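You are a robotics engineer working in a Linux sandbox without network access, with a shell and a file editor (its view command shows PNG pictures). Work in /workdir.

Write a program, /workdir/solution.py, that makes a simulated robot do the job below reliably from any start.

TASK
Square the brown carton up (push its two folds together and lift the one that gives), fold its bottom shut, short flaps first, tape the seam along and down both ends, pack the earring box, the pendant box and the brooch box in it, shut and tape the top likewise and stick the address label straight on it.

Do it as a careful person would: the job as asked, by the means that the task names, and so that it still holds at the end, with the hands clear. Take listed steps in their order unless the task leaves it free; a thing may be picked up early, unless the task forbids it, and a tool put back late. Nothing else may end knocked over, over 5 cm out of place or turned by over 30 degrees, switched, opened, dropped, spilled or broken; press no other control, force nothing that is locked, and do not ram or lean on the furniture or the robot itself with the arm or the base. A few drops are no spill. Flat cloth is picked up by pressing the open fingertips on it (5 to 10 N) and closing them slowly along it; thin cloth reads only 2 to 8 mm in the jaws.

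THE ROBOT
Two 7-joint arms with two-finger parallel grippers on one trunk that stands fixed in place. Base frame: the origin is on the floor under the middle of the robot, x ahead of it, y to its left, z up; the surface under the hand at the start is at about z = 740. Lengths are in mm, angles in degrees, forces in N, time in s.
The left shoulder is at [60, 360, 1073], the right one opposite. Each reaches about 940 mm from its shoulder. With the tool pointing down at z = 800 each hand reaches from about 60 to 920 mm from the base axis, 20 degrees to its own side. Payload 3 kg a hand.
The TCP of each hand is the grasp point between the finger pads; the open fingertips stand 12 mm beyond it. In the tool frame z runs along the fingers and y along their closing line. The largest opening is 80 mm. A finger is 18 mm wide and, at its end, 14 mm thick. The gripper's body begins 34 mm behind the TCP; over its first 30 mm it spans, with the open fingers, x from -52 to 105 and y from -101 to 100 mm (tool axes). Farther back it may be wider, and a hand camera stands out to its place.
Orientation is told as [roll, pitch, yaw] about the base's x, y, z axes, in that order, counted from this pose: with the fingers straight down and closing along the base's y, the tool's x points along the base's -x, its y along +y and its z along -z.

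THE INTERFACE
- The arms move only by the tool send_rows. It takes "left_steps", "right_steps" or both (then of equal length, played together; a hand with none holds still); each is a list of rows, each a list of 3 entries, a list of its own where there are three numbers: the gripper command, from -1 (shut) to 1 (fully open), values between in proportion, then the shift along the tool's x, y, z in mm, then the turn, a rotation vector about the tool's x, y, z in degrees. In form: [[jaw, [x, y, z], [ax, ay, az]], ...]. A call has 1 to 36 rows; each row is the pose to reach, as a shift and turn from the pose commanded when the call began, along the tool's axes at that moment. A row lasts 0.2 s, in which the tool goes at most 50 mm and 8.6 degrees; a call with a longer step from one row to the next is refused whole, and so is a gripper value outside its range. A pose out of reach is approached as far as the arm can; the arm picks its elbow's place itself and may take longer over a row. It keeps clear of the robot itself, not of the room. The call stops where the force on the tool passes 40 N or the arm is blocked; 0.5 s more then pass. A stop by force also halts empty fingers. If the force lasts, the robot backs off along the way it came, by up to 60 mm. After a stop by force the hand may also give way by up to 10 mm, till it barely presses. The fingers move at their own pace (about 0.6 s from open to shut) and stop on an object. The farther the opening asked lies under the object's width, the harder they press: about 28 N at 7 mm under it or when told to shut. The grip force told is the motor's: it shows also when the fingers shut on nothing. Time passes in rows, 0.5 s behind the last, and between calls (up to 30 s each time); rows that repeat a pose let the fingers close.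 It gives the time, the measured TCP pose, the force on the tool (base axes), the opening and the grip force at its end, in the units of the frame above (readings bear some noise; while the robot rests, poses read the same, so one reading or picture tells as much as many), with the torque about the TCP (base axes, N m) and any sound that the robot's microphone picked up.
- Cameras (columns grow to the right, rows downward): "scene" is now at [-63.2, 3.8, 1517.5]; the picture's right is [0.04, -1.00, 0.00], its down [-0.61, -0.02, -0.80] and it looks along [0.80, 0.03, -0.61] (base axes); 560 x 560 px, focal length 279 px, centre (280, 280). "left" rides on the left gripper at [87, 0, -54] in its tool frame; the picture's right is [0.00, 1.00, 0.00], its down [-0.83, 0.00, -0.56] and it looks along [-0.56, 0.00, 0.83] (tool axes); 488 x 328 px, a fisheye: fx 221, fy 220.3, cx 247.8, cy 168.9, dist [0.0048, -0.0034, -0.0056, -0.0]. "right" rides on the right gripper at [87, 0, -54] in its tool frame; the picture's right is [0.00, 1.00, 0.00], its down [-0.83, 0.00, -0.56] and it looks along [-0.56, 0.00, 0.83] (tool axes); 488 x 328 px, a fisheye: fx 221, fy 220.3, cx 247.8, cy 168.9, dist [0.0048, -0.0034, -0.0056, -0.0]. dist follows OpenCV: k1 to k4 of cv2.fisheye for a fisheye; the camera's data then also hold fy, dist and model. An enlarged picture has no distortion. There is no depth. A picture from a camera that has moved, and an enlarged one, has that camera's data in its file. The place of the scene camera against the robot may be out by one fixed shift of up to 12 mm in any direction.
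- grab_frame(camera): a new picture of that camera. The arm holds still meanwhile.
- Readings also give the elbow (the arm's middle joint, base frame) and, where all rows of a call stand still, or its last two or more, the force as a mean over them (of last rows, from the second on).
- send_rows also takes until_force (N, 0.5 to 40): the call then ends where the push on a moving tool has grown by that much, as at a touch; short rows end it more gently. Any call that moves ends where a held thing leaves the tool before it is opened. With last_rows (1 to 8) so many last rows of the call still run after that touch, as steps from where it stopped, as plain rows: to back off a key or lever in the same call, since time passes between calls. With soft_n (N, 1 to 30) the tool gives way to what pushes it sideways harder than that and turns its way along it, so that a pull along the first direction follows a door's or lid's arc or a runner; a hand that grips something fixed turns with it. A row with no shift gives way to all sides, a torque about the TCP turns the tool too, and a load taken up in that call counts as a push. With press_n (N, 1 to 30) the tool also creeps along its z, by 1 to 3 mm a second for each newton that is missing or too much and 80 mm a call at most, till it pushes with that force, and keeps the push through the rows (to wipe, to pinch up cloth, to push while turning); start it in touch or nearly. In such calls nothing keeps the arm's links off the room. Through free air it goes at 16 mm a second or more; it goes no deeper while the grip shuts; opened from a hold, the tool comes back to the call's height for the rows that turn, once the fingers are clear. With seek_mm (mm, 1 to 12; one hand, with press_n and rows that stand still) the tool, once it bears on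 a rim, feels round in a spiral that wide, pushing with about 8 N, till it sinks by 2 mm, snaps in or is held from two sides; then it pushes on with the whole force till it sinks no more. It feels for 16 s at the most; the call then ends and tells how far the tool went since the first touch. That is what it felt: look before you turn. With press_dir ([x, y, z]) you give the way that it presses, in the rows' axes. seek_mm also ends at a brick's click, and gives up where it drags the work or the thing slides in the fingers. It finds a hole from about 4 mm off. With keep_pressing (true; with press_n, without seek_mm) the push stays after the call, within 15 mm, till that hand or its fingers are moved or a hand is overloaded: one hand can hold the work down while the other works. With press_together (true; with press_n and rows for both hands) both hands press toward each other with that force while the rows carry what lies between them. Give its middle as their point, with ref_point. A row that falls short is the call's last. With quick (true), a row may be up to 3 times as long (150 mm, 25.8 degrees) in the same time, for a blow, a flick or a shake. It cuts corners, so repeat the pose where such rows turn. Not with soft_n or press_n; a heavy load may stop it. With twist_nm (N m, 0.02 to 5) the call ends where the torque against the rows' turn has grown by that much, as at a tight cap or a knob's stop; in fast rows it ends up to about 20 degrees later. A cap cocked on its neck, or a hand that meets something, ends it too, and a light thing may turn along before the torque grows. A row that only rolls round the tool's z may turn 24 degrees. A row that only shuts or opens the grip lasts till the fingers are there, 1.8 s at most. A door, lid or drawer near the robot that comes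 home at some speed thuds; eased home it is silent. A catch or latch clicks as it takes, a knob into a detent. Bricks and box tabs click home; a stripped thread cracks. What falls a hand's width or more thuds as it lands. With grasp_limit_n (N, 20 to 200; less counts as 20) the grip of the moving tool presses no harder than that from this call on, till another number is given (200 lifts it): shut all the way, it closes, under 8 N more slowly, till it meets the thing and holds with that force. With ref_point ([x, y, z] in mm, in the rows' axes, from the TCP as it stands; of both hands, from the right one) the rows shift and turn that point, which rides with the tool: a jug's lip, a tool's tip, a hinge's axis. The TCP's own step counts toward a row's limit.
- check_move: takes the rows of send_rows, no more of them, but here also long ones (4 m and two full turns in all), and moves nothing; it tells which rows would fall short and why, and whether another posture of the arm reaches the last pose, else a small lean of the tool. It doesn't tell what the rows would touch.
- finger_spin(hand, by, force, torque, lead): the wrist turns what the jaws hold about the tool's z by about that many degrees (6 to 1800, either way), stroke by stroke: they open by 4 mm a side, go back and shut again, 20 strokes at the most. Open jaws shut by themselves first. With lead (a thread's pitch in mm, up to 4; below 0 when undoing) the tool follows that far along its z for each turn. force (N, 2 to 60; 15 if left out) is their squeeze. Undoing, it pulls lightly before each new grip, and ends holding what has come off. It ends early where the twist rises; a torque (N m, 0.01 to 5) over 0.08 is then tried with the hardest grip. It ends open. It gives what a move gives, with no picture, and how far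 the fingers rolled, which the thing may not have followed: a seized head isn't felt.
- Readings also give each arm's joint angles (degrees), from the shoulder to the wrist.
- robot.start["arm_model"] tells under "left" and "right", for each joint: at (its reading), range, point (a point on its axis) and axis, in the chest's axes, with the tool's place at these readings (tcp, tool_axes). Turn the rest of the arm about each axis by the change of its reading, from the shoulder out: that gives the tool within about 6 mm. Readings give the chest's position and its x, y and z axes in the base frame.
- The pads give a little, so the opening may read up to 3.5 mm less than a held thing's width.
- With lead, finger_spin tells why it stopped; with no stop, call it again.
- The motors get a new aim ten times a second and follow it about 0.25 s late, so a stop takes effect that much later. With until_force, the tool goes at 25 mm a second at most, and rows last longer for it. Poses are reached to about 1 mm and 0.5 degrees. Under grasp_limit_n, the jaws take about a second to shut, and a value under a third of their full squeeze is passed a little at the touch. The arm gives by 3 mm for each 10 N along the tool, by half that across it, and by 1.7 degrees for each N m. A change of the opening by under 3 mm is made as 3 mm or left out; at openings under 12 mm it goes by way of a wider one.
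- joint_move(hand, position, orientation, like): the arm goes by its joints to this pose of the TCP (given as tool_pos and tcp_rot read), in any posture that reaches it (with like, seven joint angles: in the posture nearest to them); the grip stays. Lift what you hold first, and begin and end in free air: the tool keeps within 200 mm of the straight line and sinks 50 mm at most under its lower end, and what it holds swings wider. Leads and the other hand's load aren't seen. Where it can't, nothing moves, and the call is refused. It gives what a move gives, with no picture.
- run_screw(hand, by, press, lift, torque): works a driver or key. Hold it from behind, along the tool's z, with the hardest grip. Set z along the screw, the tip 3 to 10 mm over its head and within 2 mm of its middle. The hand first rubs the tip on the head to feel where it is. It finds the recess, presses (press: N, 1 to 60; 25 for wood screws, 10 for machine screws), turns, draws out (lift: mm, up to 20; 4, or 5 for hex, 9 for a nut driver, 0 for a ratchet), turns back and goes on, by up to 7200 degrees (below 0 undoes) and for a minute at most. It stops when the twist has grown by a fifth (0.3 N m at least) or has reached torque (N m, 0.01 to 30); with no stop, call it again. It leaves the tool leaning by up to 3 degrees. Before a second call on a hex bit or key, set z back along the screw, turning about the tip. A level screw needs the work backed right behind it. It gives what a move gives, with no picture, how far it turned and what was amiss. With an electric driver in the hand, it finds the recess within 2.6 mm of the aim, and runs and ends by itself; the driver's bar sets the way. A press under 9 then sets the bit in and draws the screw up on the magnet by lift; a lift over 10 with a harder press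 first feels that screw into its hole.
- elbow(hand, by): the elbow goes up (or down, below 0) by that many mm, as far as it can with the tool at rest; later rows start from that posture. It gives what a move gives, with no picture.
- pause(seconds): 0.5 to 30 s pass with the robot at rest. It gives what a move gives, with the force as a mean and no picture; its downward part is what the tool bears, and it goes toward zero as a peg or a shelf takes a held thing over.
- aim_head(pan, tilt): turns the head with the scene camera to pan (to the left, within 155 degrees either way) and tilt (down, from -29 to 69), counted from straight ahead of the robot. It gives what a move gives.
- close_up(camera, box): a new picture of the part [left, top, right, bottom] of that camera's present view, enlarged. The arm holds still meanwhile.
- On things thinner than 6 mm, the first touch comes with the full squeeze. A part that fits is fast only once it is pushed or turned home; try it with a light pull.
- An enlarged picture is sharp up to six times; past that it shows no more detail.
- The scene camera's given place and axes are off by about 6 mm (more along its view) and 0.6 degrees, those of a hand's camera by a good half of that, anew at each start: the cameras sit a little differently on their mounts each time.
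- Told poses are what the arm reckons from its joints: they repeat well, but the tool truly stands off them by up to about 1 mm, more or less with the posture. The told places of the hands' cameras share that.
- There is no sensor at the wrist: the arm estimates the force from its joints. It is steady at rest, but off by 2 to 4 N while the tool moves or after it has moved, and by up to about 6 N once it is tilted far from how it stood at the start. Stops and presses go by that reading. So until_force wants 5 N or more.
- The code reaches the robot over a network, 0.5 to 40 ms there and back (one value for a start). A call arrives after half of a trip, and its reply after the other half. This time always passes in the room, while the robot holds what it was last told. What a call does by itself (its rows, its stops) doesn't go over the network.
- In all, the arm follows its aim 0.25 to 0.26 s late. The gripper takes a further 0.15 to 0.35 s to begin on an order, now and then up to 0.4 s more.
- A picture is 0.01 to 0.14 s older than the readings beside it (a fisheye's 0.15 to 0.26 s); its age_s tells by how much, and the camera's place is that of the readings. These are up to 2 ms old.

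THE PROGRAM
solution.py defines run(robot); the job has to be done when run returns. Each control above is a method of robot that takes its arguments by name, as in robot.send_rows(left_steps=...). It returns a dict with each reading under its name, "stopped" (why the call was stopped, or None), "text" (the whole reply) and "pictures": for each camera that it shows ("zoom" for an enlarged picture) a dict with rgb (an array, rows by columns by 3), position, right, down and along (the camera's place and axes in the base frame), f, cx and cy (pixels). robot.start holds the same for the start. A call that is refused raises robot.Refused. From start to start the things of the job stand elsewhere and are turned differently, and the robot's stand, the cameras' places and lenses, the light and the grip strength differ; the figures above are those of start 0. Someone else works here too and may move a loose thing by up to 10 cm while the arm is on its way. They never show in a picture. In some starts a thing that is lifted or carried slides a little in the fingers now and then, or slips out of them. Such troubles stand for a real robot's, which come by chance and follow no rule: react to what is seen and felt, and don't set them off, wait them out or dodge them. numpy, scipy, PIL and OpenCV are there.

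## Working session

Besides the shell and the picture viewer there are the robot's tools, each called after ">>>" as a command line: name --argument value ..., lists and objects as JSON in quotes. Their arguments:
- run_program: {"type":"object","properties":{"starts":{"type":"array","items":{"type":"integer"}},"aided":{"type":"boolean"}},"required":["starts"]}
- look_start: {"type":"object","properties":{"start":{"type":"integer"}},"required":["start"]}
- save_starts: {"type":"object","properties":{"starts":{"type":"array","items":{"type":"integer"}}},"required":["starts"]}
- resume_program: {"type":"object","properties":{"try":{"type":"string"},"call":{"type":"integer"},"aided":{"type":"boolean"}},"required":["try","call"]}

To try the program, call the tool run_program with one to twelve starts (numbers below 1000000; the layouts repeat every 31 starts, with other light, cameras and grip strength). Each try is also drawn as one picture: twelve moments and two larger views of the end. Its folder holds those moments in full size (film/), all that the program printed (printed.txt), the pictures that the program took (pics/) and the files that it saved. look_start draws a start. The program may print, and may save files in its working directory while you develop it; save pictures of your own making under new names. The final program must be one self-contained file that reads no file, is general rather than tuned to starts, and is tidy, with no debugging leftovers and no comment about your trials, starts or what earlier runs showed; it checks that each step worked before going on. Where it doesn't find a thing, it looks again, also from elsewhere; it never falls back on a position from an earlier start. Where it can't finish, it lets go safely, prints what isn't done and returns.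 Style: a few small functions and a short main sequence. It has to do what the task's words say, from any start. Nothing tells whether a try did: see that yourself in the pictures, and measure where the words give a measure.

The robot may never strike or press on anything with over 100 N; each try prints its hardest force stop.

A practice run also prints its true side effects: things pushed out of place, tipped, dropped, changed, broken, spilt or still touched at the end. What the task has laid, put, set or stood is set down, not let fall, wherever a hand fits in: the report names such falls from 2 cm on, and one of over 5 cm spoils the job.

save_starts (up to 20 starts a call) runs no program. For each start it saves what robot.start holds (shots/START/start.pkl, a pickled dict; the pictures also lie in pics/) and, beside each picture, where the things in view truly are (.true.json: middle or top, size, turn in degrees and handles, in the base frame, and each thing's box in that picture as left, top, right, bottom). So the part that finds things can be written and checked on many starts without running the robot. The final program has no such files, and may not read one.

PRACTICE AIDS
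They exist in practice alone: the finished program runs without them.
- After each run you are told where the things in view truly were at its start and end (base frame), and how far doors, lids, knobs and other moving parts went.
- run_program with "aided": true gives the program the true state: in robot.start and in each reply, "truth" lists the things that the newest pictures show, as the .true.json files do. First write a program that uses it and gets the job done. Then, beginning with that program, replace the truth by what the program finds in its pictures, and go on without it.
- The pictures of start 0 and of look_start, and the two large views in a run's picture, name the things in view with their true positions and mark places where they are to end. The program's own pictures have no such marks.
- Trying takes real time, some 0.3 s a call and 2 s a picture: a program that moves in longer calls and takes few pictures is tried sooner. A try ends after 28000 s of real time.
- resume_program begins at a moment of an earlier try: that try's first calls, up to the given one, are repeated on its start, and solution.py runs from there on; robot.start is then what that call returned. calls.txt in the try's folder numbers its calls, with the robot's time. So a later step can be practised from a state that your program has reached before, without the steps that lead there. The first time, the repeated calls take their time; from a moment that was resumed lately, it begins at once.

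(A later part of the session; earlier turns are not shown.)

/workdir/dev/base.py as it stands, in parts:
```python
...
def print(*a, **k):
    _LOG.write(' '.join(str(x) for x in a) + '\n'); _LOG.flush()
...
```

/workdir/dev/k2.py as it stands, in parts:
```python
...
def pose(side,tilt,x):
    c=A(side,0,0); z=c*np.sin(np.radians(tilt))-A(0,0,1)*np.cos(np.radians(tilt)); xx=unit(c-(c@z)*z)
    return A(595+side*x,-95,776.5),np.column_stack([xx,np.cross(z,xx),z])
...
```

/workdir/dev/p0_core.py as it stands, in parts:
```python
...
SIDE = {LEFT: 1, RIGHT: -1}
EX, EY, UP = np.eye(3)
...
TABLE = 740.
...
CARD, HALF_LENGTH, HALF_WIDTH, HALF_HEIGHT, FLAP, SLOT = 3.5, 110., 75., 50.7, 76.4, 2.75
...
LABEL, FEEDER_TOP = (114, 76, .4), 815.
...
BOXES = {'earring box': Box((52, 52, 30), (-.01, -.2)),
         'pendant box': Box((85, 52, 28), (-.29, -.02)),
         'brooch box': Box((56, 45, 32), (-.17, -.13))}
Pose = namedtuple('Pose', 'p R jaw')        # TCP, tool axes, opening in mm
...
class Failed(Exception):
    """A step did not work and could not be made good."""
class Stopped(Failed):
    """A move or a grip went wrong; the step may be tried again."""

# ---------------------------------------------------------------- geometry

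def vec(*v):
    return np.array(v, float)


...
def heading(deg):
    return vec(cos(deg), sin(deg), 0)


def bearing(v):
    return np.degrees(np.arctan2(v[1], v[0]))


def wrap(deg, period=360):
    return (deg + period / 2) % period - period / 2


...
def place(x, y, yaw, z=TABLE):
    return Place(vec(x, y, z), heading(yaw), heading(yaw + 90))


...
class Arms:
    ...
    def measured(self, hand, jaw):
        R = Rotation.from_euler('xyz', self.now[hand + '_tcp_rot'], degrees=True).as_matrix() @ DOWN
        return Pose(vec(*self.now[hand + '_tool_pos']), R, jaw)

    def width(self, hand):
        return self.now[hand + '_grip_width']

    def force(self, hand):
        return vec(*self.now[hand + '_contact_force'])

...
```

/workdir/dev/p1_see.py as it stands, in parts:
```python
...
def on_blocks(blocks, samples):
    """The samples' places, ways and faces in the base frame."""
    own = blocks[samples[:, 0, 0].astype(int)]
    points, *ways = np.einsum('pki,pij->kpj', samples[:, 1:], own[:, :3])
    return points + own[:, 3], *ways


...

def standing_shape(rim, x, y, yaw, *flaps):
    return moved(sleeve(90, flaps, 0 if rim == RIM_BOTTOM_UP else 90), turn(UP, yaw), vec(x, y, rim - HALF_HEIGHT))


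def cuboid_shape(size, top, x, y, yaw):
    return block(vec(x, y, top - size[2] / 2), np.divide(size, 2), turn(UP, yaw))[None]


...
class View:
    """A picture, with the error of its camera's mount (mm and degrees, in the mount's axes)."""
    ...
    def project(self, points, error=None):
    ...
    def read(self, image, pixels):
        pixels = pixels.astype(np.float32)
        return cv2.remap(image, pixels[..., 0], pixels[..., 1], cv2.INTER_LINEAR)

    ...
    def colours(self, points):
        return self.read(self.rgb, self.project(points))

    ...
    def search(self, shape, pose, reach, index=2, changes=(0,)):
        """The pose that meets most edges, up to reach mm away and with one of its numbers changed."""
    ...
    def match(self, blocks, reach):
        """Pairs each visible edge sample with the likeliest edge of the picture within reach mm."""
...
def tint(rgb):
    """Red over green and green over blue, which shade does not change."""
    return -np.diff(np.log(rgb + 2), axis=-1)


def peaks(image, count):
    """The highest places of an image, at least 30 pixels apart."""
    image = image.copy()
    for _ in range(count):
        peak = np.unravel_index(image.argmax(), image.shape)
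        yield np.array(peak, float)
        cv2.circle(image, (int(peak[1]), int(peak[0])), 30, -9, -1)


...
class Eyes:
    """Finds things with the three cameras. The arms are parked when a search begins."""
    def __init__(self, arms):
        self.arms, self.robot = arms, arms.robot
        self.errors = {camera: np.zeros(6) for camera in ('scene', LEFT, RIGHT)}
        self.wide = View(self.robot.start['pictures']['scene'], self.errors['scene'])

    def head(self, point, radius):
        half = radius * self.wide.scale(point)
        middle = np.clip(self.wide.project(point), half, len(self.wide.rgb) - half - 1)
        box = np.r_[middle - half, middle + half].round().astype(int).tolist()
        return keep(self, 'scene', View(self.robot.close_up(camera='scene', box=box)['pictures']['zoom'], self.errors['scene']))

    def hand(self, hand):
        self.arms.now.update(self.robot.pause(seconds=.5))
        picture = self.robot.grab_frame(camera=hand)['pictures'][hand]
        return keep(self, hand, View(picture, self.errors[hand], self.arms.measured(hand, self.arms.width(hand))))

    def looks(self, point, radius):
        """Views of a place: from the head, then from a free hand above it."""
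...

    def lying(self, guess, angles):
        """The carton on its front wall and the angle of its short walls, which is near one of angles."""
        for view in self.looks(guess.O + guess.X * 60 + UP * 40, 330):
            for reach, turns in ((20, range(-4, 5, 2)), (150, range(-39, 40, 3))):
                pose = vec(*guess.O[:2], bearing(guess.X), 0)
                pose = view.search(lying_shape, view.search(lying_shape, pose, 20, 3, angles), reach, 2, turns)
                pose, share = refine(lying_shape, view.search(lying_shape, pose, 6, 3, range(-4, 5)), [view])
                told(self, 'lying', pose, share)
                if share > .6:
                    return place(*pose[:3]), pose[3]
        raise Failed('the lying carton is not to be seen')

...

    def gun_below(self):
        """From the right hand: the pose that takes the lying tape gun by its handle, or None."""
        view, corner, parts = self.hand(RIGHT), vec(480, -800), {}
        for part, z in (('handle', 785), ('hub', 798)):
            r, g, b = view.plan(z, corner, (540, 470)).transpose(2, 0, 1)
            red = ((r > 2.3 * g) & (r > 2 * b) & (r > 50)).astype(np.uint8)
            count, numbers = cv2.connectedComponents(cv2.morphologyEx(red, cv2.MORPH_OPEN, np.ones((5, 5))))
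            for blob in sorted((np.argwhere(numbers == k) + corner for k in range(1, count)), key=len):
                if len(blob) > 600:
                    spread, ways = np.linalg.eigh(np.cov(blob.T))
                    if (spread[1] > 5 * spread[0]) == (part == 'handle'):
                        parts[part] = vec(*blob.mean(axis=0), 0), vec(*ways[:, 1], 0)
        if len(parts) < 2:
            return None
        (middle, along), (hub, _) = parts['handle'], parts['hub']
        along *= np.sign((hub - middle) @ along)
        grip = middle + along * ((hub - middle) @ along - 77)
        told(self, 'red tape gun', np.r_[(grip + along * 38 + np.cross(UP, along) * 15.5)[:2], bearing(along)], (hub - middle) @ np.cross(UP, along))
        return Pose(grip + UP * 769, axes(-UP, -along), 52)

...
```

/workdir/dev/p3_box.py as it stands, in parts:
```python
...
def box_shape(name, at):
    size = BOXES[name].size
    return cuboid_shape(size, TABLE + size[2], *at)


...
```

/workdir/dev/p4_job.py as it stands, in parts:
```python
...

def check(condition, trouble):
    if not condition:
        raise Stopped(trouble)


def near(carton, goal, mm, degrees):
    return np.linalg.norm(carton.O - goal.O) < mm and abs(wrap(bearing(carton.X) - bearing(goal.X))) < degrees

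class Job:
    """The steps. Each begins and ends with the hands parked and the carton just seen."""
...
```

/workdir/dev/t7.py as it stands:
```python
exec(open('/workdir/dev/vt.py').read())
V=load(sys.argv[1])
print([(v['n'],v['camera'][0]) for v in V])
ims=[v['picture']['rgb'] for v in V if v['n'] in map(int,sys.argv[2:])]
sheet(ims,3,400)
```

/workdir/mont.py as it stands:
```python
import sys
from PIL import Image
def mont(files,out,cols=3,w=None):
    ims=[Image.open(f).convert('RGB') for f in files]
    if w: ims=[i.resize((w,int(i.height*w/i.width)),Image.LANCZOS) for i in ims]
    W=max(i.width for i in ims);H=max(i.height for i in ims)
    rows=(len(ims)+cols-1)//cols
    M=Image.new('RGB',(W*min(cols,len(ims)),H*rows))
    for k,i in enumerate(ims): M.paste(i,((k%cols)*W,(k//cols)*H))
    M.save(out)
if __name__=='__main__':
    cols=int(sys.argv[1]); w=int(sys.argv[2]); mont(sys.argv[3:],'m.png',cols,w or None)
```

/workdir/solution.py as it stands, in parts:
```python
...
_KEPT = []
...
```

View /workdir/m.png

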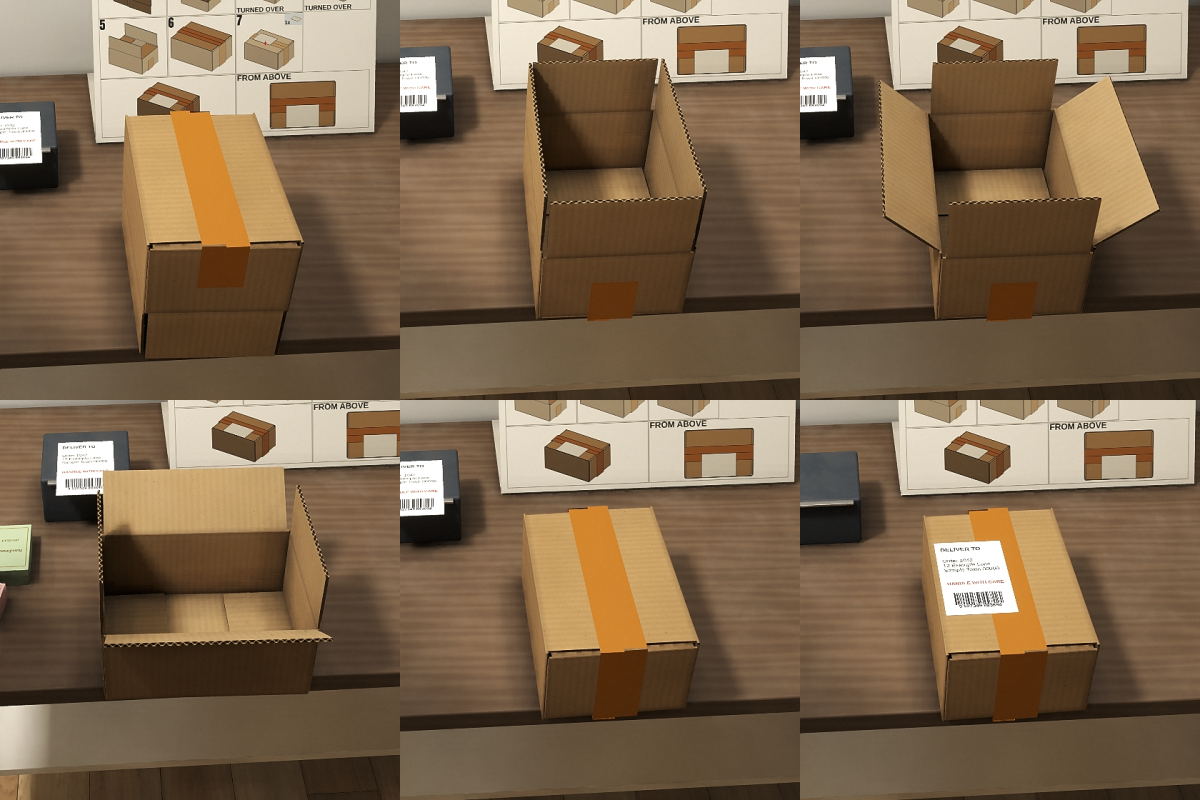

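```bash
cd /workdir && ls runs | head -70 | tr '\n' ' '; ls runs/001*/pics runs/002*/pics | head -40; sed -n 1,5p runs/058_start6/calls.txt; cat runs/058_start6/printed.txt | head
```

```text
003_start0 004_start0 005_start7 006_start7 007_start21 008_start21 009_start21 010_start21 011_start21 012_start21 013_start21 014_start21 015_start21 016_start0 017_start0 018_start21 019_start21 020_start21 021_start21 022_start21 023_start21 024_start21 025_start21 026_start21 027_start21 028_start21 029_start21 030_start21 031_start21 032_start5 033_start7 034_start21 035_start21 036_start21 037_start21 038_start21 039_start21 040_start21 041_start21 042_start21 043_start21 044_start21 045_start21 046_start21 047_start21 048_start21 049_start21 050_start21 051_start21 052_start21 053_start21 054_start21 055_start14 055_start6 055_start9 056_start21 057_start21 058_start1 058_start18 058_start6 058_start9 1 2.4 s send_rows
2 2.4 s close_up
3 8.1 s send_rows
4 9.1 s pause
5 9.1 s grab_framels: cannot access 'runs/001*/pics': No such file or directory
ls: cannot access 'runs/002*/pics': No such file or directory
```

```bash
cd /workdir && ls runs/003_start0/pics runs/004_start0/pics runs/005_start7/pics runs/032_start5/pics | grep png | head -60; python3 dev/t7.py runs/058_start6 21 22 2 >/dev/null
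```

```text
000_left.png
000_right.png
000_scene.png
002_zoom.png
003_zoom.png
004_zoom.png
005_zoom.png
006_zoom.png
007_zoom.png
008_zoom.png
009_zoom.png
000_left.png
000_right.png
000_scene.png
002_right.png
003_zoom.png
004_zoom.png
005_zoom.png
009_right.png
010_zoom.png
011_zoom.png
017_right.png
018_zoom.png
019_zoom.png
023_left.png
024_zoom.png
000_left.png
000_right.png
000_scene.png
003_scene.png
004_zoom.png
006_scene.png
007_zoom.png
010_scene.png
011_zoom.png
013_scene.png
014_zoom.png
018_scene.png
019_zoom.png
021_scene.png
022_zoom.png
000_left.png
000_right.png
000_scene.png
001_left.png
004_left.png
005_zoom.png
007_left.png
008_zoom.png
```

```bash
cd /workdir && python3 mont.py 3 400 runs/003_start0/pics/00{2,3,4,5,6,7}_zoom.png
```

```text
(no output)
```

View /workdir/m.png

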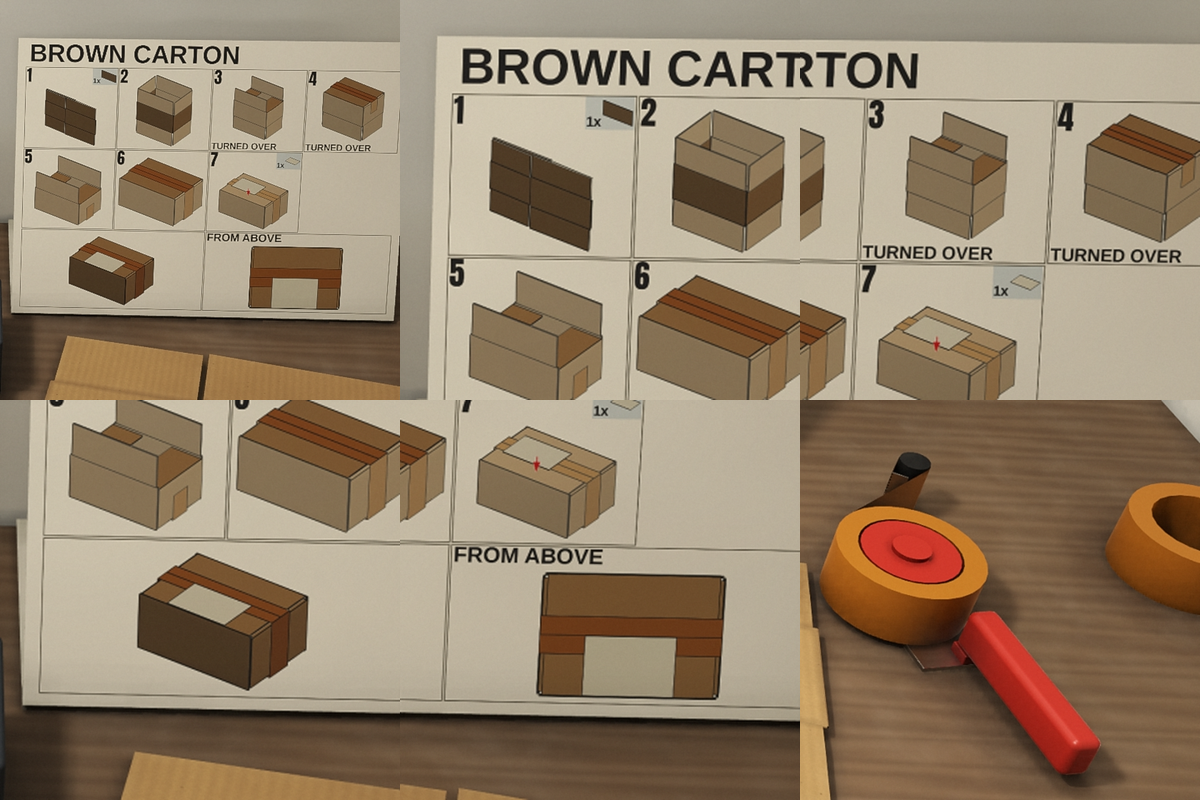

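```bash
cd /workdir && cp -r dev dev_ctx5 && python3 - <<'EOF'
import re
for f in ('p1_see','p2_do','p3_box'):
    s=open(f'dev/{f}.py').read()
    s=re.sub(r"\n *(note|told)\(.*(?=\n)", "", s)
    s=s.replace("keep(self, 'scene', View(self.robot.close_up(camera='scene', box=box)['pictures']['zoom'], self.errors['scene']))","View(self.robot.close_up(camera='scene', box=box)['pictures']['zoom'], self.errors['scene'])")
    s=s.replace("keep(self, hand, View(picture, self.errors[hand], self.arms.measured(hand, self.arms.width(hand))))","View(picture, self.errors[hand], self.arms.measured(hand, self.arms.width(hand)))")
    open(f'dev/{f}.py','w').write(s)
EOF
cat > dev/aid.py <<'EOF'


# ------------------------------------------------------------ dev only
import json, pickle, sys, time
_LOG = open('log.txt', 'a')
def log(*a):
    _LOG.write(' '.join(str(x) for x in a) + '\n'); _LOG.flush()
np.set_printoptions(precision=1, suppress=True, linewidth=200)
_SH = {'bottom': 'b', 'top': 't', 'left': 'L', 'right': 'R', 'front': 'F', 'back': 'B', 'flap': '', 'wall': 'w', 'brown': '', 'carton': ''}
def truth(r):
    T = r.get('truth', []); T = T['things'] if isinstance(T, dict) else T
    return {t['name']: t for t in T}
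class Counted:
    def __init__(s, robot): s._r = robot; s.n = 0; s.start = robot.start; s.Refused = robot.Refused; s.last = robot.start; s.heard = ''
    def __getattr__(s, name):
        f = getattr(s._r, name)
        def g(**k):
            r = f(**k); s.n += 1
            if 'truth' in r: s.last = r
            s.heard += ''.join(l.replace('heard:', '') for l in r['text'].split('\n') if 'heard' in l)
            return r
        return g
_R = [None]; _KEPT = []; _SHARES = []
def state(arms):
    T = truth(arms.robot.last)
    a = ' '.join(sorted(''.join(_SH.get(w, w) for w in n.split()) + '=%d' % t['now'] for n, t in T.items() if 'now' in t and abs(t['now']) > 1.5 and not ('bottom' in n and abs(t['now'] - 90) < 1.5) and 'back wall' not in n and 'right wall' not in n))
    c = ['%s:%d,%d,%d/%d/%d' % (n[:3], *t['centre'], t['yaw'], t.get('tilt') or 0) for n, t in T.items() if n in ('brown carton', 'address label', 'red tape gun', *BOXES)]
    return ' '.join([*[f"{h[0]}F{arms.force(h).round().astype(int)}w{arms.width(h):.0f}".replace('  ', ' ').replace('[ ', '[') for h in SIDE], a, *c])
def after(owner, name):
    def deco(post):
        f = getattr(owner, name)
        def g(*a, **k):
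            try: r = f(*a, **k)
            except Failed as e:
                post(e, *a, **k); raise
            post(r, *a, **k); return r
        g.__name__ = name; setattr(owner, name, g)
    return deco
@after(Arms, 'attempt')
def _(r, arms, *a, **k):
    fr = sys._getframe(2)
    while fr.f_code.co_name in ('move', 'shift', 'travel', 'g', 'attempt'): fr = fr.f_back
    log('#%d' % arms.robot.n, '%s:%d' % (fr.f_code.co_name, fr.f_lineno - fr.f_code.co_firstlineno), state(arms), 'HEARD' + arms.robot.heard if arms.robot.heard else '', 'STOP ' + r if r else ''); arms.robot.heard = ''
def keep(eyes, camera, view):
    _KEPT.append(dict(n=eyes.robot.n, camera=camera, picture=view.picture, error=view.error.copy(), hand=None if camera == 'scene' else tuple(eyes.arms.measured(camera, eyes.arms.width(camera))), truth=truth(eyes.robot.last), told=[]))
after(Eyes, 'head')(lambda v, eyes, *a: keep(eyes, 'scene', v))
after(Eyes, 'hand')(lambda v, eyes, hand: keep(eyes, hand, v))
_refine = refine
def refine(*a):
    r = _refine(*a); _SHARES.append('%.2f' % r[1]); return r
def told(what, pose, rim=None):
    if not _KEPT: return
    T = _KEPT[-1]['truth']; err = ''; sh = ','.join(_SHARES); _SHARES.clear()
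    if pose is None or isinstance(pose, Exception): return log('   see #%d' % _R[0].n, what, 'NONE', sh, pose)
    _KEPT[-1]['told'].append((what, pose, sh, rim))
    t = T.get(what) or (T.get('brown carton') if what in ('lying', 'standing') else None)
    if t:
        c = vec(*t['centre'][:2]); yaw = t['yaw'] + 90 * (what in ('pendant box', 'address label'))
        if what == 'standing':
            n = heading(t['yaw'] + 90)[:2]; c = c + n * 76.75 * np.sign((pose[:2] - c) @ n)
        err = 'err %s' % np.r_[pose[:2] - c, wrap(pose[2] - yaw, 90 if 'ear' in what else 180)]
    log('   see #%d' % _R[0].n, _KEPT[-1]['camera'][0], what, pose.round().astype(int), sh, err)
def _pl(p, *more): return np.r_[p.O[:2], bearing(p.X), *more]
def _bad(r): return r is None or isinstance(r, Exception)
after(Eyes, 'lying')(lambda r, *a: told('lying', r if _bad(r) else _pl(*r)))
after(Eyes, 'standing')(lambda r, e, g, *a: told('standing', r if _bad(r) else _pl(*r), g.O[2]))
after(Eyes, 'box')(lambda r, e, v, n: told(n, r))
after(Eyes, 'box_below')(lambda r, e, h, n, g: told(n, r))
after(Eyes, 'label')(lambda r, *a: told('address label', r if _bad(r) else _pl(r)))
after(Eyes, 'label_on')(lambda r, *a: told('address label', r if _bad(r) else _pl(r)))
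after(Eyes, 'tape_length')(lambda r, *a: log('   tape', r))
after(Eyes, 'gun_below')(lambda r, *a: told('red tape gun', r if _bad(r) else np.r_[(r.p - r.R[:, 0] * 38 + np.cross(UP, -r.R[:, 0]) * 15.5)[:2], bearing(-r.R[:, 0])]))
after(Eyes, 'calibrate')(lambda r, e, *a: (log('   calibrated', r, *_SHARES, *[x.round(1).tolist() for x in e.errors.values()]), _SHARES.clear()))
def dump():
    pickle.dump(_KEPT, open('views.pkl', 'wb'))
if 'Job' in globals():
    after(Layout, 'next_move')(lambda r, *a: log('   plan', r and (r[0].__name__, r[1], tuple(r[2]), r[3])))
    after(Job, 'look_round')(lambda r, j: log('   edge', j.eyes.edge, 'y', j.y))
    _let_go = Job.let_go
    def let_go(job):
        log('TROUBLE', sys.exc_info()[1], state(job.arms)); job.eyes.head(vec(680, -100, 800), 450); _let_go(job)
    Job.let_go = let_go
    _do = Job.do
    def do(job, step):
        log('== #%d' % job.arms.robot.n, getattr(step, '__name__', None) or step.args, 't=%d' % job.arms.now['t'], time.strftime('%H:%M:%S')); return _do(job, step)
    Job.do = do
    _run = run
    def run(robot):
        _R[0] = Counted(robot)
        try: _run(_R[0])
        finally: log('== end', time.strftime('%H:%M:%S')); dump()
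EOF
grep -n "note\|told\|log(" dev/p[0-3]*.py | grep -v np.log
```

```text
dev/p2_do.py:253:        log('     ', at, (arms.measured(RIGHT, 0).p - arms.aim[RIGHT].p).round(1), arms.force(RIGHT).round(), arms.heard[:150])
```

```bash
cd /workdir && python3 - <<'EOF'
s=open('dev/p1_see.py').read()
def rep(a,b):
    global s
    assert s.count(a)==1,(s.count(a),a); s=s.replace(a,b)
rep('''def standing_shape(rim, x, y, yaw, *flaps):
''','''def standing_shape(rim, x, y, yaw, *flaps):
    """With the angles of its four upper flaps, or without them when it is taped shut."""
    if not flaps:
        return cuboid_shape((2 * (HALF_LENGTH + CARD), 2 * (HALF_WIDTH + CARD), rim + 2 - TABLE), rim + 2, x, y, yaw)
''')
rep('''        self.wide = View(self.robot.start['pictures']['scene'], self.errors['scene'])
''','''        self.wide = View(self.robot.start['pictures']['scene'], self.errors['scene'])
        self.edge = None
''')
a=s.index('    def lying(self'); b=s.index('    def gun_below')
s=s[:a]+'''    def lying(self, guess, angle):
        """The carton on its front wall and the angle of its short walls."""
        for view in self.looks(guess.O + guess.X * 60 + UP * 40, 330):
            for reach, turns, angles in ((20, range(-4, 5, 2), range(2, 100, 3)), (150, range(-39, 40, 3), [angle])):
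                pose = view.search(lying_shape, vec(*guess.O[:2], bearing(guess.X), 0), 20, 3, angles)
                pose = view.search(lying_shape, pose, reach, 2, turns)
                pose, share = refine(lying_shape, view.search(lying_shape, pose, 6, 3, range(-4, 5)), [view])
                if share > .6:
                    return place(*pose[:3]), pose[3]
        raise Failed('the lying carton is not to be seen')

    def standing(self, guess, flaps):
        """The standing carton and the angles of its upper flaps, which are expected near flaps."""
        shape = partial(standing_shape, guess.O[2])
        for view in self.looks(guess.O - UP * 40, 230):
            for reach, turns, swing in ((20, range(-6, 7, 2), 20), (120, range(-90, 91, 4), 90)):
                pose = view.search(shape, vec(*guess.O[:2], bearing(guess.X), *flaps), reach, 2, turns)
                for k in range(3, len(pose)):
                    pose = view.search(shape, pose, 0, k, [a for a in range(-swing, swing + 1, 5) if pose[k] + a < 105])
                pose, share = refine(shape, view.search(shape, pose, 6, 2, (-1, 0, 1)), [view])
                if share > .55:
                    return place(*pose[:3], guess.O[2]), pose[3:]
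        raise Failed('the standing carton is not to be seen')

    def tape_length(self, carton):
        """How far the tape goes down the near end, or 0 where it does not cover the whole seam."""
        O, X, Y = carton
        view, depths = self.head(O - UP * 40, 230), np.arange(10, 70, 2)

        def taped(line):
            redness = tint(view.colours(line + np.multiply.outer([-60, -9, 9, 60], Y)[:, None]))[..., 0]
            return redness[1:3].min(axis=0) - redness[[0, 3]].mean(axis=0) > .12
        if taped(O + UP * 2 + np.outer(range(-100, 101, 5), X)).mean() < .9:
            return 0
        return depths[0] + 2 * np.argmin([*taped(O + UP * 2 - X * (HALF_LENGTH + CARD) - np.outer(depths, UP)), False])

    def find_table_edge(self):
        """The y of the table's left edge."""
        plan = self.head(vec(700, 200, TABLE), 380).plan(TABLE, (580, 0), (300, 520))
        tone = np.log(cv2.GaussianBlur(plan, (0, 0), 1.5) + 20)
        steps = np.median(np.linalg.norm(tone[:, 8:] - tone[:, :-8], axis=2), axis=0)[150:]
        self.edge = 154 + int(np.argmax(steps > steps.max() / 2))

    def cuboid(self, view, size, top, likeness, turns):
        """The x, y and yaw of a cuboid with the right edges and the right colour on its top, or None."""
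        corner, shape = vec(500, -280), partial(cuboid_shape, size, top)
        table = view.plan(TABLE, (560, 0), (320, 180)).reshape(-1, 3)
        plan = cv2.GaussianBlur(view.plan(top, corner, (460, 720)), (0, 0), 1.5)
        like = likeness(plan, np.median(table[table.any(axis=1)], axis=0)).astype(np.float32)
        like[:, self.edge + 262:] = 0
        inner, outer = (cv2.blur(like, (int(side),) * 2) for side in (min(size[:2]) * .7, max(size[:2]) * 2.4))
        fits = [refine(shape, view.search(shape, vec(*corner + peak, 0), 20, 2, turns), [view])
                for peak in peaks(inner - outer, 3, .12)]
        self.dbg = [(pose.round(), round(share, 2), round(float(view.read(inner, (pose[:2] - corner)[None, None, ::-1])[0, 0]), 2)) for pose, share in fits]
        fits = [(share * min(1, 2.5 * view.read(inner, (pose[:2] - corner)[None, None, ::-1])[0, 0]), pose)
                for pose, share in fits]
        return max(fits, key=lambda fit: fit[0])[1] if any(score > .58 for score, _ in fits) else None

    def box(self, view, name):
        kind = BOXES[name]

        def likeness(rgb, table):
            off = np.linalg.norm(tint(rgb) - tint(table) - kind.tint, axis=2)
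            return np.exp(-(off / .09) ** 2) * (rgb[..., 1] > 1.15 * table[1])
        return self.cuboid(view, kind.size, TABLE + kind.size[2], likeness, range(0, 180, 6))

    def boxes(self, names):
        """The x, y and yaw of each named box on the table."""
        found = {}
        for view in self.looks(vec(720, 100, TABLE), 360):
            poses = {name: self.box(view, name) for name in names if name not in found}
            found.update({name: pose for name, pose in poses.items() if pose is not None})
            if len(found) == len(names):
                return {name: found[name] for name in names}
        raise Failed('not to be seen: ' + ', '.join(name for name in names if name not in found))

    def box_below(self, hand, name, guess):
        """A box as the hand that is about to take it sees it."""
        view, shape = self.hand(hand), lambda *at: box_shape(name, at)
        pose, share = refine(shape, view.search(shape, guess, 12, 2, range(-8, 9, 2)), [view])
        check(share > .6, f'the {name} is no longer where it was')
        return pose

    def label(self):
        """The label on its feeder, X pointing away from the end that overhangs."""
        def likeness(rgb, table):
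            return rgb.min(axis=2) > 1.9 * table[1]
        for view in self.looks(vec(820, 120, FEEDER_TOP), 280):
            pose = self.cuboid(view, LABEL, FEEDER_TOP, likeness, range(-48, 49, 4))
            if pose is not None:
                return place(*pose, FEEDER_TOP)
        raise Failed('the label is not to be seen')

    def label_on(self, carton):
        """The label on the carton's left flap, or None."""
        middle = carton.O + carton.Y * 35 + UP * 2
        view, shape = self.head(middle, 150), partial(cuboid_shape, LABEL, middle[2])
        pose = view.search(shape, vec(*middle[:2], bearing(carton.X)), 40, 2, range(-30, 31, 2))
        pose, share = refine(shape, pose, [view])
        return place(*pose, middle[2]) if share > .6 else None

'''+s[b:]
rep('''def peaks(image, count):
    """The highest places of an image, at least 30 pixels apart."""
    image = image.copy()
    for _ in range(count):
        peak = np.unravel_index(image.argmax(), image.shape)
        yield np.array(peak, float)
''','''def peaks(image, count, least):
    """The highest places of an image, at least 30 pixels apart."""
    image, least = image.copy(), max(least, image.max() / 2)
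    for _ in range(count):
        peak = np.unravel_index(image.argmax(), image.shape)
        if image[peak] > least:
            yield np.array(peak, float)
''')
open('dev/p1_see.py','w').write(s)
s=open('dev/p0_core.py').read()
rep('''# ---------------------------------------------------------------- geometry
''','''def check(condition, trouble):
    if not condition:
        raise Stopped(trouble)


# ---------------------------------------------------------------- geometry
''')
open('dev/p0_core.py','w').write(s)
EOF
cat > dev/vt.py <<'EOF'
import sys, pickle, glob, time, os, json
for f in ('p0_core', 'p1_see', 'p2_do', 'p3_box'): exec(open('/workdir/dev/%s.py' % f).read())
np.set_printoptions(precision=1, suppress=True, linewidth=200)
os.chdir('/workdir')
def overlay(view, blocks, S=2, crop=True):
    im = cv2.resize(view.picture['rgb'], None, fx=S, fy=S, interpolation=cv2.INTER_CUBIC).copy()
    m = view.match(blocks, 2); s = m.samples
    pp = view.project(on_blocks(blocks, s)[0])
    for p, a in zip(pp, m.met):
        cv2.circle(im, tuple(int(round(((v + .5) * S - .5) * 8)) for v in p), 10, (0, 255, 0) if a else (255, 0, 0), -1, cv2.LINE_AA, 3)
    if crop and len(pp):
        lo = np.maximum((pp.min(0) * S - 25).astype(int), 0); hi = (pp.max(0) * S + 25).astype(int); im = im[lo[1]:hi[1], lo[0]:hi[0]]
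    return im
def sheet(ims, cols, w, f='/workdir/m.png'):
    ims = [cv2.resize(i, None, fx=min(w / i.shape[1], w / i.shape[0]), fy=min(w / i.shape[1], w / i.shape[0]), interpolation=cv2.INTER_AREA) for i in ims]
    rows = []
    for r in range(0, len(ims), cols):
        h = max(i.shape[0] for i in ims[r:r + cols]); row = np.zeros((h, w * cols, 3), np.uint8)
        for k, i in enumerate(ims[r:r + cols]): row[:i.shape[0], k * w:k * w + i.shape[1]] = i[:, :w]
        rows.append(row)
    cv2.imwrite(f, np.vstack(rows)[:, :, ::-1])
def load(d):
    V = pickle.load(open(d + '/views.pkl', 'rb'))
    for v in V: v['view'] = View(v['picture'], v['error'], Pose(*v['hand']) if v['hand'] else None)
    return V
def true_box(v, n):
    t = v['truth'].get(n)
    return t and vec(*t['centre'][:2], t['yaw'] + 90 * (n == 'pendant box'))
def fake(view, edge=None):
    e = Eyes.__new__(Eyes); e.edge = edge; e.head = lambda *a: view; e.looks = lambda *a: [view]; e.hand = lambda *a: view
    return e
SH = []
_refine = refine
def refine(*a):
    r = _refine(*a); SH.append(round(r[1], 2)); return r
def shares():
    s = list(map(float, SH)); SH.clear(); return s
def layout(s):
    T = {}
    for c in ('scene', 'left', 'right'):
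        for t in json.load(open(f'/workdir/shots/{s}/pics/000_{c}.true.json'))['things']: T[t['name']] = t
    return T
EOF
cat > dev/t8.py <<'EOF'
exec(open('/workdir/dev/vt.py').read())
for d,edge in (('058_start1',360),('058_start6',261),('058_start9',309),('058_start18',211),('057_start21',302)):
    V=load('runs/'+d); last=None
    for v in V:
        names=[t[0] for t in v['told']]
        if 'box' in ' '.join(names) and (v['camera']=='scene' or d.endswith('t1')):
            key=str([true_box(v,n) is not None and (true_box(v,n)//5).tolist() for n in BOXES])+v['camera']
            if key==last: continue
            last=key
            for n in BOXES:
                if n in names:
                    e=fake(v['view'],edge); p=e.box(v['view'],n); t=true_box(v,n)
                    print(d[4:],v['n'],v['camera'][0],n[:3],'NONE' if p is None else 'ok' if t is None or np.abs(p-t)[:2].max()<4 else 'BAD',[(int(np.linalg.norm(q[:2]-t[:2])) if t is not None else -1,float(a),b) for q,a,b in e.dbg])
        if 'address label' in names:
            e=fake(v['view'],edge); print(d[4:],'label',e.label().O,[(float(a),b) for q,a,b in e.dbg])
EOF
time python3 dev/t8.py | cut -c1-150
```

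```text
start1 label [909.2 178.  815. ] [(0.8, 0.89), (0.75, 0.89), (0.8, 0.89)]
start1 31 s ear NONE [(2, 0.94, 0.17), (2, 0.93, 0.17)]
start1 31 s pen ok [(3, 0.77, 0.64), (3, 0.8, 0.64), (3, 0.8, 0.64)]
start1 31 s bro ok [(2, 0.76, 0.69), (163, 0.46, 0.79), (471, 0.54, 0.0)]
start1 34 l pen ok [(2, 0.94, 0.61), (2, 0.94, 0.61), (2, 0.94, 0.61)]
start1 46 s ear NONE [(2, 0.94, 0.17), (2, 0.94, 0.17)]
start1 46 s pen ok [(3, 0.72, 0.72), (3, 0.72, 0.72), (5, 0.59, 0.72)]
start1 46 s bro ok [(2, 0.74, 0.68), (163, 0.48, 0.79), (471, 0.54, 0.0)]
start1 49 l bro ok [(223, 0.2, 0.56), (230, 0.24, 0.78), (2, 0.86, 0.69)]
start1 61 s ear NONE [(2, 0.96, 0.16), (2, 0.96, 0.16)]
start1 61 s pen ok [(3, 0.74, 0.69), (3, 0.74, 0.69), (5, 0.58, 0.69)]
start1 61 s bro NONE [(220, 0.44, 0.74), (637, 0.52, 0.0), (220, 0.44, 0.74)]
start1 64 l bro NONE [(70, 0.5, 0.76), (612, 0.34, 0.84), (643, 0.62, 0.0)]
start6 label [839.9  35.4 815. ] [(0.96, 0.99), (0.67, 0.97), (0.5, 0.98)]
start6 31 s ear ok [(1, 0.74, 0.9)]
start6 31 s pen ok [(1, 0.83, 0.81), (1, 0.84, 0.81), (1, 0.86, 0.81)]
start6 31 s bro ok [(1, 0.8, 0.63), (261, 0.43, 0.75), (295, 0.37, 0.77)]
start6 47 s ear ok [(1, 0.72, 0.87)]
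start6 47 s pen ok [(23, 0.49, 0.81), (1, 0.84, 0.77), (1, 0.84, 0.77)]
start6 47 s bro ok [(1, 0.83, 0.88), (1, 0.83, 0.88), (458, 0.43, 0.65)]
start6 53 s ear ok [(1, 0.74, 0.87)]
start6 53 s pen ok [(1, 0.99, 0.77), (1, 0.99, 0.77), (1, 0.99, 0.77)]
start6 53 s bro ok [(1, 0.85, 0.88), (1, 0.85, 0.88), (448, 0.31, 0.65)]
start6 69 s ear ok [(1, 0.81, 0.89), (1, 0.81, 0.89)]
start6 69 s pen ok [(1, 0.77, 0.79), (1, 0.77, 0.79), (1, 0.75, 0.79)]
start6 69 s bro ok [(1, 0.83, 0.83), (1, 0.83, 0.83), (448, 0.31, 0.74)]
start6 232 s pen ok [(1, 0.75, 0.71), (1, 0.75, 0.71), (17, 0.46, 0.65)]
start6 232 s bro ok [(1, 0.76, 0.89), (1, 0.74, 0.89), (453, 0.33, 0.56)]
start6 250 s bro ok [(1, 0.78, 0.87), (1, 0.78, 0.87), (453, 0.3, 0.55)]
start6 label [839.9  35.4 815. ] [(0.96, 0.99), (0.96, 0.99), (0.54, 0.98)]
start9 label [747.9 197.5 815. ] [(0.9, 1.0), (0.9, 1.0), (0.65, 0.97)]
start9 31 s ear ok [(0, 0.7, 0.93)]
start9 31 s pen ok [(1, 0.77, 0.87), (1, 0.77, 0.87)]
start9 31 s bro ok [(1, 0.89, 0.83), (1, 0.89, 0.83), (211, 0.28, 0.78)]
start9 47 s ear ok [(0, 0.69, 0.88)]
start9 47 s pen ok [(1, 0.74, 0.81), (1, 0.74, 0.81)]
start9 47 s bro ok [(1, 0.65, 0.72), (395, 0.28, 0.9), (370, 0.42, 0.88)]
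start9 60 s ear ok [(1, 0.7, 0.89)]
start9 60 s pen ok [(1, 0.78, 0.82), (1, 0.78, 0.82)]
start9 60 s bro ok [(1, 0.67, 0.75), (395, 0.28, 0.87), (372, 0.47, 0.84)]
start9 73 s ear ok [(1, 0.65, 0.89)]
start9 73 s pen ok [(1, 0.77, 0.83), (1, 0.77, 0.83)]
start9 73 s bro ok [(1, 0.67, 0.77), (395, 0.28, 0.85), (370, 0.46, 0.82)]
start18 label [857.   11.1 815. ] [(0.8, 1.0), (0.8, 1.0), (0.8, 1.0)]
start18 31 s ear ok [(1, 0.81, 0.37), (1, 0.81, 0.37)]
start18 31 s pen ok [(2, 0.87, 0.73), (2, 0.87, 0.73), (23, 0.64, 0.67)]
start18 31 s bro ok [(2, 0.94, 0.52), (345, 0.41, 0.52), (2, 0.94, 0.52)]
start18 42 s ear ok [(1, 0.81, 0.32), (1, 0.81, 0.32)]
start18 42 s pen ok [(3, 0.96, 0.65), (3, 0.96, 0.65)]
start18 42 s bro ok [(2, 0.93, 0.46), (345, 0.44, 0.45), (2, 0.93, 0.46)]
start18 56 s ear NONE [(1, 0.76, 0.29), (1, 0.76, 0.29)]
start18 56 s pen ok [(3, 0.96, 0.63), (3, 0.96, 0.63)]
start18 56 s bro ok [(3, 0.87, 0.92), (3, 0.87, 0.92)]
start18 64 s ear NONE [(1, 0.65, 0.33), (1, 0.67, 0.33)]
start18 64 s pen ok [(3, 0.96, 0.64), (3, 0.96, 0.64)]
start18 64 s bro ok [(3, 0.89, 0.92), (3, 0.89, 0.92)]
start18 72 s ear ok [(2, 0.67, 0.41), (2, 0.67, 0.41)]
start18 72 s pen ok [(3, 0.97, 0.66), (3, 0.97, 0.66)]
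start18 72 s bro ok [(3, 0.89, 0.92), (3, 0.87, 0.92)]
start18 85 s ear ok [(2, 0.85, 0.44), (2, 0.85, 0.44)]
start18 85 s pen ok [(3, 0.96, 0.64), (3, 0.96, 0.64)]
start18 85 s bro ok [(3, 0.87, 0.91), (3, 0.87, 0.91)]
start18 98 s ear ok [(2, 0.72, 0.46), (2, 0.72, 0.46)]
start18 98 s pen ok [(3, 0.96, 0.63), (3, 0.97, 0.63)]
start18 98 s bro ok [(3, 0.87, 0.91), (3, 0.89, 0.91)]
start21 label [873.2  53.4 815. ] [(0.7, 1.0), (0.8, 1.0), (0.5, 0.98)]
start21 31 s ear ok [(1, 0.8, 0.86), (1, 0.8, 0.86)]
start21 31 s pen ok [(1, 0.94, 0.69), (1, 0.94, 0.69), (1, 0.94, 0.69)]
start21 31 s bro ok [(2, 0.89, 0.78), (419, 0.22, 0.79), (286, 0.39, 0.79)]
start21 39 s ear ok [(1, 0.83, 0.86), (1, 0.83, 0.86)]
start21 39 s pen ok [(1, 0.96, 0.84), (1, 0.96, 0.84)]
start21 39 s bro ok [(2, 0.94, 0.77), (419, 0.2, 0.78), (286, 0.33, 0.78)]
start21 54 s ear ok [(1, 0.8, 0.9), (1, 0.8, 0.9)]
start21 54 s pen ok [(2, 0.88, 0.9), (2, 0.88, 0.9)]
start21 54 s bro ok [(2, 0.91, 0.75), (424, 0.24, 0.78), (286, 0.44, 0.79)]
start21 211 s pen ok [(1, 0.87, 0.91), (1, 0.87, 0.91), (24, 0.51, 0.9)]
start21 211 s bro ok [(2, 0.91, 0.63), (439, 0.3, 0.65), (304, 0.31, 0.62)]
start21 236 s pen ok [(1, 0.87, 0.89), (1, 0.87, 0.89)]
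start21 236 s bro ok [(2, 0.91, 0.65), (438, 0.31, 0.67), (302, 0.31, 0.64)]
start21 253 s bro ok [(2, 0.91, 0.64), (438, 0.3, 0.65), (302, 0.33, 0.63)]
start21 label [873.2  53.4 815. ] [(0.7, 1.0), (0.8, 1.0), (0.5, 0.98)]
real	0m34.817s
user	0m34.451s
sys	0m2.042s
```

```bash
cd /workdir && cat > dev/t9.py <<'EOF'
exec(open('/workdir/dev/vt.py').read())
np.set_printoptions(precision=2)
rows=[]
for s in range(31):
    T=layout(s); r=pickle.load(open(f'shots/{s}/start.pkl','rb')); v=View(r['pictures']['scene'],np.zeros(6))
    ci=T['brown carton inside']; flat=place(*(vec(*ci['top'][:2],0)+heading(ci['yaw']+90)*45)[:2],ci['yaw'])
    pose,sh=refine(lying_shape,v.search(lying_shape,vec(*flat.O[:2],bearing(flat.X)),40,2,(0,)),[v])
    off=vec(*(pose[:2]-flat.O[:2]),0)
    def col(c,z,h):
        g=np.array([[(c[0]+a,c[1]+b,z) for a in np.linspace(-h,h,7)] for b in np.linspace(-h,h,7)])+off
        return np.median(v.colours(g).reshape(-1,3),axis=0)
    card=col(flat.O+flat.X*75,751,60); table=np.median(v.plan(TABLE,(560,0),(320,180)).reshape(-1,3),axis=0)
    L=T['address label']['centre']; g=np.array([[(L[0]+a,L[1]+b,815) for a in np.linspace(-25,25,9)] for b in np.linspace(-25,25,9)])+off
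    white=np.percentile(v.colours(g).reshape(-1,3),85,axis=0)
    B=[col(T[n]['centre'],TABLE+BOXES[n].size[2],12) for n in BOXES]
    rows.append([table,card,white,*B])
    print(s,*[c.round().astype(int) for c in rows[-1]])
R=np.array(rows)
for k,ref in enumerate(('table','card','white')):
    d=tint(R)-tint(R[:,k:k+1]); print(ref,'mean',d.mean(0).round(2).tolist(),'\n   sd',d.std(0).round(3).tolist())
    l=np.log(R[...,1]/R[:,k:k+1,1]); print('   bright',l.mean(0),l.min(0),l.max(0))
EOF
python3 dev/t9.py
```

```text
0 [100  78  58] [155 116  70] [254 247 234] [195 155 140] [185 197 151] [235 226 196]
1 [125  90  63] [179 128  74] [255 230 210] [246 191 169] [199 194 144] [248 218 181]
2 [87 65 49] [173 130  78] [250 248 243] [190 147 133] [178 183 142] [236 222 195]
3 [99 79 55] [153 116  66] [246 244 229] [183 147 128] [185 196 145] [219 211 176]
4 [113  91  72] [185 147  96] [255 255 255] [248 218 213] [212 223 189] [246 242 224]
5 [95 74 54] [164 126  75] [237 229 210] [211 169 153] [173 180 139] [182 168 137]
6 [112  87  65] [160 120  73] [255 255 249] [245 204 190] [185 194 149] [221 207 176]
7 [122  98  80] [187 149 102] [255 255 255] [211 175 173] [213 225 195] [252 250 238]
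8 [91 74 59] [160 124  81] [255 254 250] [172 135 130] [181 195 159] [235 227 205]
9 [90 74 56] [149 115  70] [250 248 242] [195 160 146] [179 199 155] [228 224 193]
10 [99 78 60] [187 147  92] [255 251 242] [236 196 183] [193 203 159] [218 207 177]
11 [84 68 57] [156 120  80] [246 240 237] [159 123 118] [132 142 113] [230 220 204]
12 [100  78  59] [170 131  82] [247 238 236] [222 185 174] [183 190 153] [198 184 158]
13 [91 68 52] [155 114  71] [248 239 237] [229 187 180] [161 164 129] [157 141 118]
14 [64 53 41] [126  95  60] [239 236 231] [128  98  92] [148 162 127] [180 172 151]
15 [98 73 54] [157 113  68] [255 248 238] [198 151 137] [192 195 152] [241 221 193]
16 [150 110  82] [216 160 100] [255 255 251] [247 188 171] [190 188 144] [250 231 197]
17 [95 79 62] [160 129  84] [243 244 243] [221 193 186] [185 202 167] [224 221 203]
18 [118  91  63] [167 126  74] [253 249 234] [216 174 154] [192 199 149] [206 191 157]
19 [120  98  80] [171 139  92] [251 254 254] [237 211 210] [191 208 179] [237 237 225]
20 [81 67 53] [171 138  88] [255 255 255] [203 172 164] [185 203 165] [206 201 175]
21 [78 65 50] [147 114  72] [238 237 230] [168 137 128] [169 186 148] [223 216 194]
22 [118  97  80] [165 134  89] [88 85 80] [222 196 193] [190 209 176] [232 233 220]
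23 [105  85  63] [167 128  78] [98 90 77] [240 202 187] [201 214 167] [244 235 204]
24 [84 72 59] [120  97  64] [251 252 251] [190 162 163] [166 188 159] [230 230 216]
25 [122 102  80] [198 167 110] [255 255 255] [227 197 192] [210 233 194] [254 255 252]
26 [94 74 58] [191 149  95] [255 253 246] [211 168 155] [167 174 134] [235 220 193]
27 [85 72 60] [121  93  63] [242 241 242] [215 185 185] [160 178 151] [161 157 141]
28 [102  79  59] [163 118  70] [255 254 246] [170 128 113] [192 197 153] [250 243 214]
29 [118  91  66] [168 128  75] [95 86 71] [243 203 185] [192 199 151] [237 229 198]
30 [84 70 59] [148 118  80] [246 249 251] [156 126 125] [174 192 163] [225 225 209]
table mean [[0.0, 0.0], [0.029999999329447746, 0.20000000298023224], [-0.20000000298023224, -0.2199999988079071], [-0.019999999552965164, -0.1899999976158142], [-0.2800000011920929, -0.029999999329447746], [-0.18000000715255737, -0.12999999523162842]] 
   sd [[0.0, 0.0], [0.026000000536441803, 0.013000000268220901], [0.03799999877810478, 0.041999999433755875], [0.03999999910593033, 0.020999999716877937], [0.010999999940395355, 0.024000000208616257], [0.023000000044703484, 0.03099999949336052]]
   bright [0.   0.46 1.04 0.75 0.89 0.99] [ 0.    0.26 -0.13  0.49  0.53  0.73] [0.   0.72 1.5  1.01 1.12 1.22]
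card mean [[-0.029999999329447746, -0.20000000298023224], [0.0, 0.0], [-0.23999999463558197, -0.41999998688697815], [-0.05999999865889549, -0.38999998569488525], [-0.3100000023841858, -0.23000000417232513], [-0.20999999344348907, -0.33000001311302185]] 
   sd [[0.026000000536441803, 0.013000000268220901], [0.0, 0.0], [0.035999998450279236, 0.03999999910593033], [0.029999999329447746, 0.017000000923871994], [0.026000000536441803, 0.019999999552965164], [0.024000000208616257, 0.028999999165534973]]
   bright [-0.46  0.    0.57  0.29  0.43  0.53] [-0.72  0.   -0.46  0.02  0.15  0.21] [-0.26  0.    0.96  0.69  0.67  0.87]
white mean [[0.20000000298023224, 0.2199999988079071], [0.23999999463558197, 0.41999998688697815], [0.0, 0.0], [0.18000000715255737, 0.029999999329447746], [-0.07999999821186066, 0.1899999976158142], [0.019999999552965164, 0.09000000357627869]] 
   sd [[0.03799999877810478, 0.041999999433755875], [0.035999998450279236, 0.03999999910593033], [0.0, 0.0], [0.050999999046325684, 0.04100000113248825], [0.03400000184774399, 0.04100000113248825], [0.03099999949336052, 0.04699999839067459]]
   bright [-1.04 -0.57  0.   -0.29 -0.14 -0.05] [-1.5  -0.96  0.   -0.88 -0.52 -0.53] [0.13 0.46 0.   0.86 0.9  1.01]
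```

```bash
cd /workdir && cat > dev/t10.py <<'EOF'
exec(open('/workdir/dev/vt.py').read())
np.set_printoptions(precision=2); ims=[]
for d,ns in (('058_start1',(31,61,34,64)),('058_start18',(31,56,34,45)),('058_start6',(31,35,56)),('058_start9',(31,))):
  for v in load('runs/'+d):
    if v['n'] in ns:
        w=v['view']; table=w.plan(TABLE,(560,0),(320,180)).reshape(-1,3); table=np.median(table[table.any(axis=1)],axis=0); out=[]
        for n in BOXES:
            t=true_box(v,n)
            if t is None: continue
            g=np.array([[(t[0]+a,t[1]+b,TABLE+BOXES[n].size[2]) for a in np.linspace(-15,15,9)] for b in np.linspace(-15,15,9)])
            c=np.median(w.colours(g).reshape(-1,3),axis=0); out+=[n[:3],c.round().astype(int),tint(c)-tint(table)]
        print(d[9:],v['n'],v['camera'][0],table,*out); ims.append(v['picture']['rgb'])
sheet(ims[:8],4,300)
EOF
python3 dev/t10.py
```

```text
1 31 s [136.46  99.22  70.69] ear [254 213 193] [-0.14 -0.23] pen [224 215 167] [-0.27 -0.09] bro [254 228 195] [-0.21 -0.17]
1 34 l [123.91 104.42  82.4 ] ear [162 165 156] [-0.19 -0.17] pen [218 237 198] [-0.25 -0.05] bro [251 248 226] [-0.16 -0.14]
1 61 s [140.37 101.85  72.25] ear [255 214 193] [-0.14 -0.23] pen [212 205 158] [-0.28 -0.08] bro [255 230 209] [-0.21 -0.24]
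1 64 l [167.06 142.28 113.2 ] ear [255 253 249] [-0.15 -0.21] pen [239 254 223] [-0.22 -0.1 ] bro [255 255 252] [-0.16 -0.22]
18 31 s [108.1   83.87  59.3 ] ear [253 217 201] [-0.1  -0.26] pen [204 211 162] [-0.29 -0.07] bro [252 241 211] [-0.2 -0.2]
18 34 l [117.54  91.02  66.11] ear [255 243 222] [-0.21 -0.22] pen [233 236 179] [-0.27 -0.04] bro [248 234 194] [-0.19 -0.12]
18 45 l [172.21 140.69 105.68] ear [232 185 166] [ 0.02 -0.17] pen [0 0 0] [-0.2  -0.28] bro [176 156 118] [-0.08 -0.01]
18 56 s [121.11  93.27  65.38] ear [253 217 201] [-0.1  -0.27] pen [206 213 164] [-0.29 -0.09] bro [193 179 146] [-0.18 -0.15]
6 31 s [109.25  86.07  64.61] ear [217 175 162] [-0.02 -0.2 ] pen [210 222 177] [-0.29 -0.06] bro [255 253 228] [-0.22 -0.18]
6 35 l [160.81 133.83 107.82] ear [249 222 200] [-0.07 -0.11] pen [246 254 207] [-0.21 -0.01] bro [208 196 164] [-0.12 -0.04]
6 56 r [98.81 79.96 62.98] ear [0 0 0] [-0.21 -0.23] pen [145 156 113] [-0.28  0.09] bro [0 0 0] [-0.21 -0.23]
9 31 s [93.26 77.98 58.81] ear [217 183 171] [-0.01 -0.2 ] pen [157 173 132] [-0.27 -0.01] bro [252 250 226] [-0.17 -0.17]
```

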